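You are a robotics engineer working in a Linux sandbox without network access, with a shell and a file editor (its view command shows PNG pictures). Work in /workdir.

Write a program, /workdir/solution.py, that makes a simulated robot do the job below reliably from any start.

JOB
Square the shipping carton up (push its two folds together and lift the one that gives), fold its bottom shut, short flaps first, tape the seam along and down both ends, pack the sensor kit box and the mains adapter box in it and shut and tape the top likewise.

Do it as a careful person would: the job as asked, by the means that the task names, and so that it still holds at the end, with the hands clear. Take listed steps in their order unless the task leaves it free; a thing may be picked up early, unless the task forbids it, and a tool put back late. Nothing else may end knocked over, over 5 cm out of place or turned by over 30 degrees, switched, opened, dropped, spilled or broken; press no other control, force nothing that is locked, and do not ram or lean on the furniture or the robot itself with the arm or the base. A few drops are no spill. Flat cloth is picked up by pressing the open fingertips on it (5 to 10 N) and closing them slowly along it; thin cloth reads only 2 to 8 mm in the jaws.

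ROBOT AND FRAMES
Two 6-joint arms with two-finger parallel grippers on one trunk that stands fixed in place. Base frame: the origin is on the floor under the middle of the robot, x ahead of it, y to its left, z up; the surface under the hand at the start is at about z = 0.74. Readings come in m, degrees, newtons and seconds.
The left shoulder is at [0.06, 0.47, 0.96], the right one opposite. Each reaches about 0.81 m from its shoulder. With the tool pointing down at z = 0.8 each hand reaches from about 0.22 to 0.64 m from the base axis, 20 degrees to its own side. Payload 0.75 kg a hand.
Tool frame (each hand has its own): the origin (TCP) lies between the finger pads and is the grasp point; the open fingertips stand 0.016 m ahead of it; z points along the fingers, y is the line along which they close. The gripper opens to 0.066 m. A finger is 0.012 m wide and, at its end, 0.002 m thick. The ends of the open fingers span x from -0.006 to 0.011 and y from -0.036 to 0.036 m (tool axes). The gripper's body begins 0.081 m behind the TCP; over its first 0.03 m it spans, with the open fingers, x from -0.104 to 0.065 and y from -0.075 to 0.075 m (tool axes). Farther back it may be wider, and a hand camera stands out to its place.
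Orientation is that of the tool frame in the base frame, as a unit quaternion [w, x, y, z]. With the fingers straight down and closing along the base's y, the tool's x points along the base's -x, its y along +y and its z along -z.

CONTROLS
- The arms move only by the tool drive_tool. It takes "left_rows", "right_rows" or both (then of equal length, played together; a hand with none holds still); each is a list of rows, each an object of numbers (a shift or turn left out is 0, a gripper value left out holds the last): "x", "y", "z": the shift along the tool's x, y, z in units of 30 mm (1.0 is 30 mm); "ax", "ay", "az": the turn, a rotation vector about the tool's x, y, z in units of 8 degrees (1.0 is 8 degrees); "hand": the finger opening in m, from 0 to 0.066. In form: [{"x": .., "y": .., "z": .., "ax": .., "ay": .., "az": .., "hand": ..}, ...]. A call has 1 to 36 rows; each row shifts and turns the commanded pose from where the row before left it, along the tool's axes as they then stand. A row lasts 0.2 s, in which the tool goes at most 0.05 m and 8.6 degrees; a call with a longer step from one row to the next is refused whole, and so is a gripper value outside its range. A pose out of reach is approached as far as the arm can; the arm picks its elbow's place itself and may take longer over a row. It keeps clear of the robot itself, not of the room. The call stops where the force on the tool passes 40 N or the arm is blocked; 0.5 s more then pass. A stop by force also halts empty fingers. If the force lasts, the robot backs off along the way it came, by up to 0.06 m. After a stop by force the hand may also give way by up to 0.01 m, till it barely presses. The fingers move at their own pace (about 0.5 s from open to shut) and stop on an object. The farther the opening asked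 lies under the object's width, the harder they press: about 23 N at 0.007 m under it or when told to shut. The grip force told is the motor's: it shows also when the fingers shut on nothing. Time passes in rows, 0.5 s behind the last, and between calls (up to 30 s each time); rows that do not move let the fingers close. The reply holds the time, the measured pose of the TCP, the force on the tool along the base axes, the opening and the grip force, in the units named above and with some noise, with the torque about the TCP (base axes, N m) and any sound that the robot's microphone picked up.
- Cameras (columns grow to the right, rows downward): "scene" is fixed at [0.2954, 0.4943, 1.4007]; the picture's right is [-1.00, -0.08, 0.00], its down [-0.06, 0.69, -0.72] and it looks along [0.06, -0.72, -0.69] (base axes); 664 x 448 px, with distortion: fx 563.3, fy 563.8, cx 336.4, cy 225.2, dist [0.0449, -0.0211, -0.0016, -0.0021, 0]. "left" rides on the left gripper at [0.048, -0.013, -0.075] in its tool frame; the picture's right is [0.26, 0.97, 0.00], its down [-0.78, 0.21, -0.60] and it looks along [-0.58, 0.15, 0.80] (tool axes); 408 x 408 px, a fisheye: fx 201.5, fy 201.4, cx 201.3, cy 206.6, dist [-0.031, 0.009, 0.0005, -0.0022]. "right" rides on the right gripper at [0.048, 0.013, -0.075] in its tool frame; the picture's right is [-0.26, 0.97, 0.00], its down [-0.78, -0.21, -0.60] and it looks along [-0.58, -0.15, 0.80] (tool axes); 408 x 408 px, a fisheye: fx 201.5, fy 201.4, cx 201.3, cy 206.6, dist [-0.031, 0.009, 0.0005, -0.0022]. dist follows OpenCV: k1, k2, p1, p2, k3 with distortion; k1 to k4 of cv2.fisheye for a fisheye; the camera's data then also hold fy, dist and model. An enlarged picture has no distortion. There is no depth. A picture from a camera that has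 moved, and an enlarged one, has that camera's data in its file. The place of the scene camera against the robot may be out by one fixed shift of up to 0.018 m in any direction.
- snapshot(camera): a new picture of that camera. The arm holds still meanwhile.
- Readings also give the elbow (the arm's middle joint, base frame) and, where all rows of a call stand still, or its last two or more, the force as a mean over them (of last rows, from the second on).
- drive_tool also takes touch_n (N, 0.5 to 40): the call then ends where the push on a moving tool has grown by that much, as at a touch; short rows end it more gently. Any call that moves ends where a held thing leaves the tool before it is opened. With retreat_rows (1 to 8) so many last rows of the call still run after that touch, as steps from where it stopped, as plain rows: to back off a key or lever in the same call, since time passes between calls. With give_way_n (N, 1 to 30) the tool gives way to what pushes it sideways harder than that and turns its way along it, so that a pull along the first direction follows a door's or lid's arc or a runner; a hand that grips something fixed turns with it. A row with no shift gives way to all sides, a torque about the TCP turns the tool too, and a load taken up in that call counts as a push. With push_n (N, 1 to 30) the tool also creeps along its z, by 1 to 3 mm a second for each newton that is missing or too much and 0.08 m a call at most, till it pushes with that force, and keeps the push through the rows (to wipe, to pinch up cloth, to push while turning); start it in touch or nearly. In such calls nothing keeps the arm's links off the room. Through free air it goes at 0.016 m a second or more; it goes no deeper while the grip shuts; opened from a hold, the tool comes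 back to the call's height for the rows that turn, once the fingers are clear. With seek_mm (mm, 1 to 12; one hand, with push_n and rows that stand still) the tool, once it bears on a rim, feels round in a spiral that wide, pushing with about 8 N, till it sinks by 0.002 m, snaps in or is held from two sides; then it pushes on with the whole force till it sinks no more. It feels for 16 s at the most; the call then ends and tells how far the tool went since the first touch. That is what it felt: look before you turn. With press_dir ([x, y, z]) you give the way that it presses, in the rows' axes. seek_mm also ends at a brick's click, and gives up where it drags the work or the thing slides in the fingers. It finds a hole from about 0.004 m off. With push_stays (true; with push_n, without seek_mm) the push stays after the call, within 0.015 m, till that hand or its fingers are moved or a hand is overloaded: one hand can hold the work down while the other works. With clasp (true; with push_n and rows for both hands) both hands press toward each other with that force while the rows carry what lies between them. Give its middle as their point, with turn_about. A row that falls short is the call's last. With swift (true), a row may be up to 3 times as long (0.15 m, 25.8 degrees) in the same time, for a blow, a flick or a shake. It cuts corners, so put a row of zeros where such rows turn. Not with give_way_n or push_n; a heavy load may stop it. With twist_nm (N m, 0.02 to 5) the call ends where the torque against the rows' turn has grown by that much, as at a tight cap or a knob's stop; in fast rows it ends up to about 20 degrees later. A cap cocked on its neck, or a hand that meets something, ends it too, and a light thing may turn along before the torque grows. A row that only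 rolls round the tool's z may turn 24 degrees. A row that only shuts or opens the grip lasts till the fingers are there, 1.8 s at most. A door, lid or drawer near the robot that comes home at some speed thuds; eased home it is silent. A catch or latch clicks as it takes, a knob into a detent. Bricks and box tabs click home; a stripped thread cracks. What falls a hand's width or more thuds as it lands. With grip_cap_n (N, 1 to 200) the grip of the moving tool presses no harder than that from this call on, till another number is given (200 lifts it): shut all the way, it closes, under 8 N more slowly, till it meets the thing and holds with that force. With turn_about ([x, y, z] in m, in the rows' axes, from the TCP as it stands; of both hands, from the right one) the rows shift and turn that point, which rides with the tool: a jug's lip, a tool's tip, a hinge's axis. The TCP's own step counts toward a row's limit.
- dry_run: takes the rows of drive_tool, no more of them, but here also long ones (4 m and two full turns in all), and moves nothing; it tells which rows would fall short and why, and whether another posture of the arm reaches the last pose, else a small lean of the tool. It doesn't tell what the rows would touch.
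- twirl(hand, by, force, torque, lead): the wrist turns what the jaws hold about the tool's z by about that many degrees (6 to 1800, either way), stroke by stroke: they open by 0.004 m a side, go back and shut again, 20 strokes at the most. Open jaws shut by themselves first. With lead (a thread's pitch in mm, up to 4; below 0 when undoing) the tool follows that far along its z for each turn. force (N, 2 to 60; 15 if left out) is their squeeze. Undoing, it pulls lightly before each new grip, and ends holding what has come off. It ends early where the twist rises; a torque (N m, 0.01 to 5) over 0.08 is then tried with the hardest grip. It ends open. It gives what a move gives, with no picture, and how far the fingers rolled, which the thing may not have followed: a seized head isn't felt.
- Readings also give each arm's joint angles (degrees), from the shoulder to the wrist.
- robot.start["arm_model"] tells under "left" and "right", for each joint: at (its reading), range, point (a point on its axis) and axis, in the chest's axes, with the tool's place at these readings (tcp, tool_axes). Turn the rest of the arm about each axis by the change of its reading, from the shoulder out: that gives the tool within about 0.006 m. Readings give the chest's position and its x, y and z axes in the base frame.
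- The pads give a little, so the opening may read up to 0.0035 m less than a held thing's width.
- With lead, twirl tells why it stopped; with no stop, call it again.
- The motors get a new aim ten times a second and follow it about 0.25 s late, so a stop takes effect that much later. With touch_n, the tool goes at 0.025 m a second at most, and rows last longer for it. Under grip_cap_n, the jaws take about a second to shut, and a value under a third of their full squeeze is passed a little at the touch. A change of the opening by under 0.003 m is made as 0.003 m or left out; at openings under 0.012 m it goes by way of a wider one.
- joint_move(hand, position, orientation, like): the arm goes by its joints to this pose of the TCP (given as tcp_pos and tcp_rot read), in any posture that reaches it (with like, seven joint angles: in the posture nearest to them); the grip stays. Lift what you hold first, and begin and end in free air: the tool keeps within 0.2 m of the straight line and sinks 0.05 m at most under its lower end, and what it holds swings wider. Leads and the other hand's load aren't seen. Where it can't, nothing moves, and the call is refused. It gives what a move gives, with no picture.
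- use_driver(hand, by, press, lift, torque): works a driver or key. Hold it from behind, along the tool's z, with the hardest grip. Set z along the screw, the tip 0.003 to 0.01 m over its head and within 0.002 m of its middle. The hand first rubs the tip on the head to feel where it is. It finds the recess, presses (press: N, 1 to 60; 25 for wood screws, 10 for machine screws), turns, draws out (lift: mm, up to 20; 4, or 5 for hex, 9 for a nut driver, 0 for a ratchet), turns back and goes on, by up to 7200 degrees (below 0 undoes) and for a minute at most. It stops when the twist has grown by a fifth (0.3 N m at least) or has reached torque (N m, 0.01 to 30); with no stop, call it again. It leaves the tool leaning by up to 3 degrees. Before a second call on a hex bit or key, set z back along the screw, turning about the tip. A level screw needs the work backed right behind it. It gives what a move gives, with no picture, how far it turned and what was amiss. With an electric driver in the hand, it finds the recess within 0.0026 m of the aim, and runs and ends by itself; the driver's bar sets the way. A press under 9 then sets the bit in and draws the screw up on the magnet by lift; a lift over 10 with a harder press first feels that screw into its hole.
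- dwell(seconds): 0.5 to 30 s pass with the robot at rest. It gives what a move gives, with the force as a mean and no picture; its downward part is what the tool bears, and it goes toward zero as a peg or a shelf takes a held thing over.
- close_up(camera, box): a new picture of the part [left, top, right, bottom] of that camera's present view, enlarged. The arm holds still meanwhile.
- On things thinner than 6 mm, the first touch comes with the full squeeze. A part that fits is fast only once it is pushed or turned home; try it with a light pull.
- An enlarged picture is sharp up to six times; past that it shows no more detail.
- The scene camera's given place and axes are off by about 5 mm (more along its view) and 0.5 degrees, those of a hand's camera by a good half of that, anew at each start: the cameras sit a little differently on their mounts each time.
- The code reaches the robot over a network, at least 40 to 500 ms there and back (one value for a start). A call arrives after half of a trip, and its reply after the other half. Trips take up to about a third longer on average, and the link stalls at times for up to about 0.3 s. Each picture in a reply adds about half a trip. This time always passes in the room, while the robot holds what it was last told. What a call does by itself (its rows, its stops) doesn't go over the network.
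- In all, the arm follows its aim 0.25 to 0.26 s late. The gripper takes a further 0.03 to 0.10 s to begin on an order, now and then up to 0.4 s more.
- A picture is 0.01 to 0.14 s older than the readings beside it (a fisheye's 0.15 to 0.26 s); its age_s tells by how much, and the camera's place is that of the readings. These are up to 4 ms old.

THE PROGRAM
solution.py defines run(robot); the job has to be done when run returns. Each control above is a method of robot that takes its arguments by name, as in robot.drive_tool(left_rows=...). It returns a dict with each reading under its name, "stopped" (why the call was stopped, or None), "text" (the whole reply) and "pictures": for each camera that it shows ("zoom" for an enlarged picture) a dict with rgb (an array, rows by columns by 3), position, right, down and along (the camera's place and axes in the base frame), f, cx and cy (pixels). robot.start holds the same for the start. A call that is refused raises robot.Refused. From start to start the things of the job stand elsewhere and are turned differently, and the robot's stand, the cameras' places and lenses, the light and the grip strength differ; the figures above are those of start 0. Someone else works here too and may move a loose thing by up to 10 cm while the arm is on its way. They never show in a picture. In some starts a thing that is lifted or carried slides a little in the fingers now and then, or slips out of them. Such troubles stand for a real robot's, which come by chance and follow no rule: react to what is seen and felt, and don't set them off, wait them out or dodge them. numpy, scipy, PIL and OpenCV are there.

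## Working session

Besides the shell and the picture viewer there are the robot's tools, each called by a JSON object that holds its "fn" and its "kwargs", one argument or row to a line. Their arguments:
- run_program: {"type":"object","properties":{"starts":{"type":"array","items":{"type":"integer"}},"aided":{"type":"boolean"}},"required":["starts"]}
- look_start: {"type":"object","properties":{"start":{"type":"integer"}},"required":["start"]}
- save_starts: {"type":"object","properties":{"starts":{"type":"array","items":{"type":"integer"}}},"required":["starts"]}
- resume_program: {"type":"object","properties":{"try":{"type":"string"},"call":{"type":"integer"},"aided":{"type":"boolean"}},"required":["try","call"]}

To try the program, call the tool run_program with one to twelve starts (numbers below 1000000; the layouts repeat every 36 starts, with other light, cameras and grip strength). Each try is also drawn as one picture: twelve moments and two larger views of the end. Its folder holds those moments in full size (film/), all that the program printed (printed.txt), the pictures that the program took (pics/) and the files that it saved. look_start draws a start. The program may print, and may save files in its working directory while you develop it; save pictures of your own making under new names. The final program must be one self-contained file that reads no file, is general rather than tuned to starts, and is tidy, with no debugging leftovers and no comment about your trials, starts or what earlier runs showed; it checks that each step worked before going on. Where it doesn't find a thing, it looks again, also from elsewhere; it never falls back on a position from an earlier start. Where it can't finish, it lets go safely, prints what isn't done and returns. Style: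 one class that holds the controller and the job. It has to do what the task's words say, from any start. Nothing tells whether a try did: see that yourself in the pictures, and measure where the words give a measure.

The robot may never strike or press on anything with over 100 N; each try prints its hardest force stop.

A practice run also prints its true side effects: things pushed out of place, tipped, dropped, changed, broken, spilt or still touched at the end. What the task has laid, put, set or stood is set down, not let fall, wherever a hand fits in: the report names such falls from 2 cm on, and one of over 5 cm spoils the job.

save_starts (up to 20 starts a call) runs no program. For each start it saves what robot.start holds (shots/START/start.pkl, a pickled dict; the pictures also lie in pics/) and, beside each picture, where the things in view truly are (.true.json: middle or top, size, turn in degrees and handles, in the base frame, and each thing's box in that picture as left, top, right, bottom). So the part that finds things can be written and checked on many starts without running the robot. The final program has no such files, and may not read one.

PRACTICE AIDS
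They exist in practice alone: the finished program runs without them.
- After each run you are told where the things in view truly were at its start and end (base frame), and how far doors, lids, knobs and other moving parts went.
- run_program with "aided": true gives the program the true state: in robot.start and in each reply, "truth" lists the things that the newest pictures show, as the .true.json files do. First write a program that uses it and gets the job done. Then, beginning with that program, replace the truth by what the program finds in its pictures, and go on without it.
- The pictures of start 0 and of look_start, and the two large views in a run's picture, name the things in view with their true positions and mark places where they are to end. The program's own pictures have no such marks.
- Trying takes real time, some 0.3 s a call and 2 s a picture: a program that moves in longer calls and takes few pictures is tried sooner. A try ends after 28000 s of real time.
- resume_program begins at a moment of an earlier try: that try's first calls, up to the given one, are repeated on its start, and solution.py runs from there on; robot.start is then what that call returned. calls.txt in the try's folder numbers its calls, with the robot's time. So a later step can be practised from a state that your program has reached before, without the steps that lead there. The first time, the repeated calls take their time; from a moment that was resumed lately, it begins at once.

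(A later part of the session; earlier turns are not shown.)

{"fn": "run_program", "kwargs": {
  "starts": [9],
  "aided": true
}}

```text
start 9: the program ran to its end; ended at 67 s after 40 calls; force stops 0; side effects: none; picture: runs/059_start9/film.png
truly, at the start (base frame, m): sensor kit box middle [0.631, 0.087, 0.76], turned 86.0 degrees; shipping carton inside top [0.406, -0.058, 0.818], turned -90.0 degrees; mains adapter box middle [0.5, 0.184, 0.76], turned 149.0 degrees; shipping carton back bottom flap middle [0.36, -0.208, 0.751], turned to 0.0 degrees (shut 90.0, open 0.0); shipping carton left bottom flap middle [0.366, -0.028, 0.748], turned to 0.0 degrees (shut 90.0, open 0.0); shipping carton front bottom flap middle [0.361, -0.058, 0.742], turned to 0.0 degrees (shut 90.0, open 0.0); blue patch lead middle [0.363, 0.322, 0.743]; shipping carton right bottom flap middle [0.364, -0.238, 0.744], turned to -0.0 degrees (shut 90.0, open 0.0); shipping carton back wall middle [0.449, -0.209, 0.751], turned to 178.0 degrees (shut 90.0, open 0.0); shipping carton left wall middle [0.45, -0.029, 0.748], turned to 2.0 degrees (shut 90.0, open 0.0); blue patch plug middle [0.472, 0.298, 0.746], turned -90.0 degrees; shipping carton right wall middle [0.449, -0.239, 0.744], turned to 2.0 degrees (shut 90.0, open 0.0); blue patch plug middle [0.472, 0.346, 0.746], turned -90.0 degrees; shipping carton left top flap middle [0.535, -0.029, 0.748], turned to 0.0 degrees (shut 90.0, open 0.0); shipping carton back top flap middle [0.538, -0.209, 0.751], turned to 0.0 degrees (shut 90.0, open 0.0); shipping carton front top flap middle [0.539, -0.059, 0.742], turned to 0.0 degrees (shut 90.0, open 0.0)
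truly, at the end (base frame, m): shipping carton middle [0.45, -0.059, 0.742], turned -90.0 degrees; sensor kit box middle [0.631, 0.087, 0.76], turned 86.0 degrees; shipping carton inside top [0.406, -0.058, 0.818], turned -90.0 degrees; mains adapter box middle [0.5, 0.184, 0.76], turned 149.0 degrees; blue patch lead middle [0.363, 0.322, 0.743]; black patch lead middle [0.363, 0.426, 0.743]; shipping carton right bottom flap middle [0.364, -0.238, 0.744], turned to -0.0 degrees (shut 90.0, open 0.0); shipping carton back bottom flap middle [0.36, -0.208, 0.751], turned to 0.0 degrees (shut 90.0, open 0.0); blue patch plug middle [0.472, 0.346, 0.746], turned -90.0 degrees; black patch plug middle [0.472, 0.402, 0.746], turned -90.0 degrees; blue patch plug middle [0.472, 0.298, 0.746], turned -90.0 degrees; green patch lead middle [0.363, 0.53, 0.743]; black patch plug middle [0.472, 0.45, 0.746], turned -90.0 degrees; shipping carton right wall middle [0.449, -0.239, 0.744], turned to 2.0 degrees (shut 90.0, open 0.0); shipping carton back wall middle [0.449, -0.209, 0.751], turned to 178.0 degrees (shut 90.0, open 0.0); green patch plug middle [0.472, 0.506, 0.746], turned -90.0 degrees
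truly, parts that move: shipping carton back bottom flap turns from 90 (shut) to 0 (open) degrees: 0 at the start, 0 to 0 on the way, 0 at the end; shipping carton left bottom flap turns from 90 (shut) to 0 (open) degrees: 0 at the start, 0 to 0 on the way, 0 at the end; shipping carton front bottom flap turns from 90 (shut) to 0 (open) degrees: 0 at the start, 0 to 0 on the way, 0 at the end; shipping carton right bottom flap turns from 90 (shut) to 0 (open) degrees: -0 at the start, -0 to -0 on the way, -0 at the end; shipping carton back wall turns from 90 (shut) to 0 (open) degrees: 178 at the start, 178 to 178 on the way, 178 at the end; shipping carton left wall turns from 90 (shut) to 0 (open) degrees: 2 at the start, 2 to 2 on the way, 2 at the end; shipping carton right wall turns from 90 (shut) to 0 (open) degrees: 2 at the start, 2 to 2 on the way, 2 at the end; shipping carton left top flap turns from 90 (shut) to 0 (open) degrees: 0 at the start, 0 to 0 on the way, 0 at the end
121  -0.0315  -0.0508  -0.2636  -0.001   -1.4978]
   calib left 0.67 [  0.4541  -0.1316 268.935   -0.0617  -0.1073   0.134   -1.0237   1.1853  -0.5968  -0.3877  -0.0558  -0.023   -0.5183   0.114    0.1033]
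   calib left 0.68 [  0.452   -0.1308 268.985   -0.2322   0.0064  -0.0151   0.3047   0.2792  -0.0728   0.0929  -0.0512   0.0102   0.118    0.1518   0.0189]
   calib right 0.66 [  0.4506  -0.1317 268.8283   0.0696   0.0043  -0.0024   0.0412  -0.0243  -0.0775   0.0304  -0.0177  -0.0205   0.1094   0.2088   0.267 ]
   calib right 0.69 [  0.451   -0.1318 268.9632  -0.0287  -0.0019  -0.0026   0.059    0.0052   0.0799  -0.0181   0.016   -0.171   -0.0276   0.1362  -0.1398]
   calib left 0.65 [  0.4498  -0.132  269.4349  -0.1131  -0.1489  -0.0714   0.5186   0.4294   0.4028   0.1082  -0.0628   0.047   -0.1116   0.0274  -0.2758]
   calib left 0.62 [  0.4492  -0.1316 269.5756  -0.0747   0.048   -0.047    0.1351   0.061   -0.0274   0.0735  -0.0206   0.0188  -0.013    0.0115  -0.0514]
   calib left 0.59 [  0.4481  -0.1308 269.7449  -0.099    0.0253  -0.0638   0.2      0.1572   0.0272   0.1227  -0.0219   0.0217   0.0005   0.0152  -0.0363]
   search tape gun [  0.4372  -0.4122 348.4109] 0.67 0.71
   search tape gun [ 0.5096 -0.5273 53.1544] 0.43 0.61
   search tape gun [ 0.5879 -0.537  89.0449] 0.43 0.61
   search sensor kit box [ 0.63    0.0899 86.7351] 0.58 0.85
   search sensor kit box [ 0.7163 -0.2086 99.9664] 0.5 0.37
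   search sensor kit box [ 0.6582  0.1232 10.4667] 0.44 0.47
   search mains adapter box [  0.4979   0.1874 149.0965] 0.7 0.89
   search mains adapter box [  0.5323   0.1659 146.9132] 0.29 0.4
   search mains adapter box [  0.4638   0.2071 150.5616] 0.25 0.43
['flat c err [-1.  3.] 0.1', 'tape g err [ 6. -3.] 0.4', 'sensor err [-1.  3.] 0.7', 'mains  err [-2.  3.] 0.1']
0.2499999999999999 {'left': array([-0.5398, -0.1741, -0.0683,  0.2348,  2.0929, -0.2646]), 'right': array([-0.0025, -0.2464, -0.1682,  0.3654,  0.676 , -1.548 ])} {'left': array([ 0.0024,  0.0003, -0.0026]), 'right': array([-0.0038,  0.0031, -0.0012])} [0.21 0.26 0.42 0.22 0.3  0.31 0.26 0.33 0.39 0.23 0.27 0.36]
[(np.float64(0.38), np.float64(-0.8), np.float64(-0.64)), (np.float64(0.75), np.float64(-0.58), np.float64(-0.52)), (np.float64(0.71), np.float64(-0.16), np.float64(0.06)), (np.float64(0.64), np.float64(0.31), np.float64(0.38)), (np.float64(0.61), np.float64(0.38), np.float64(0.49)), (np.float64(0.63), np.float64(0.49), np.float64(0.65))]
== MARK survey call 40 t=66.8 real=65
```

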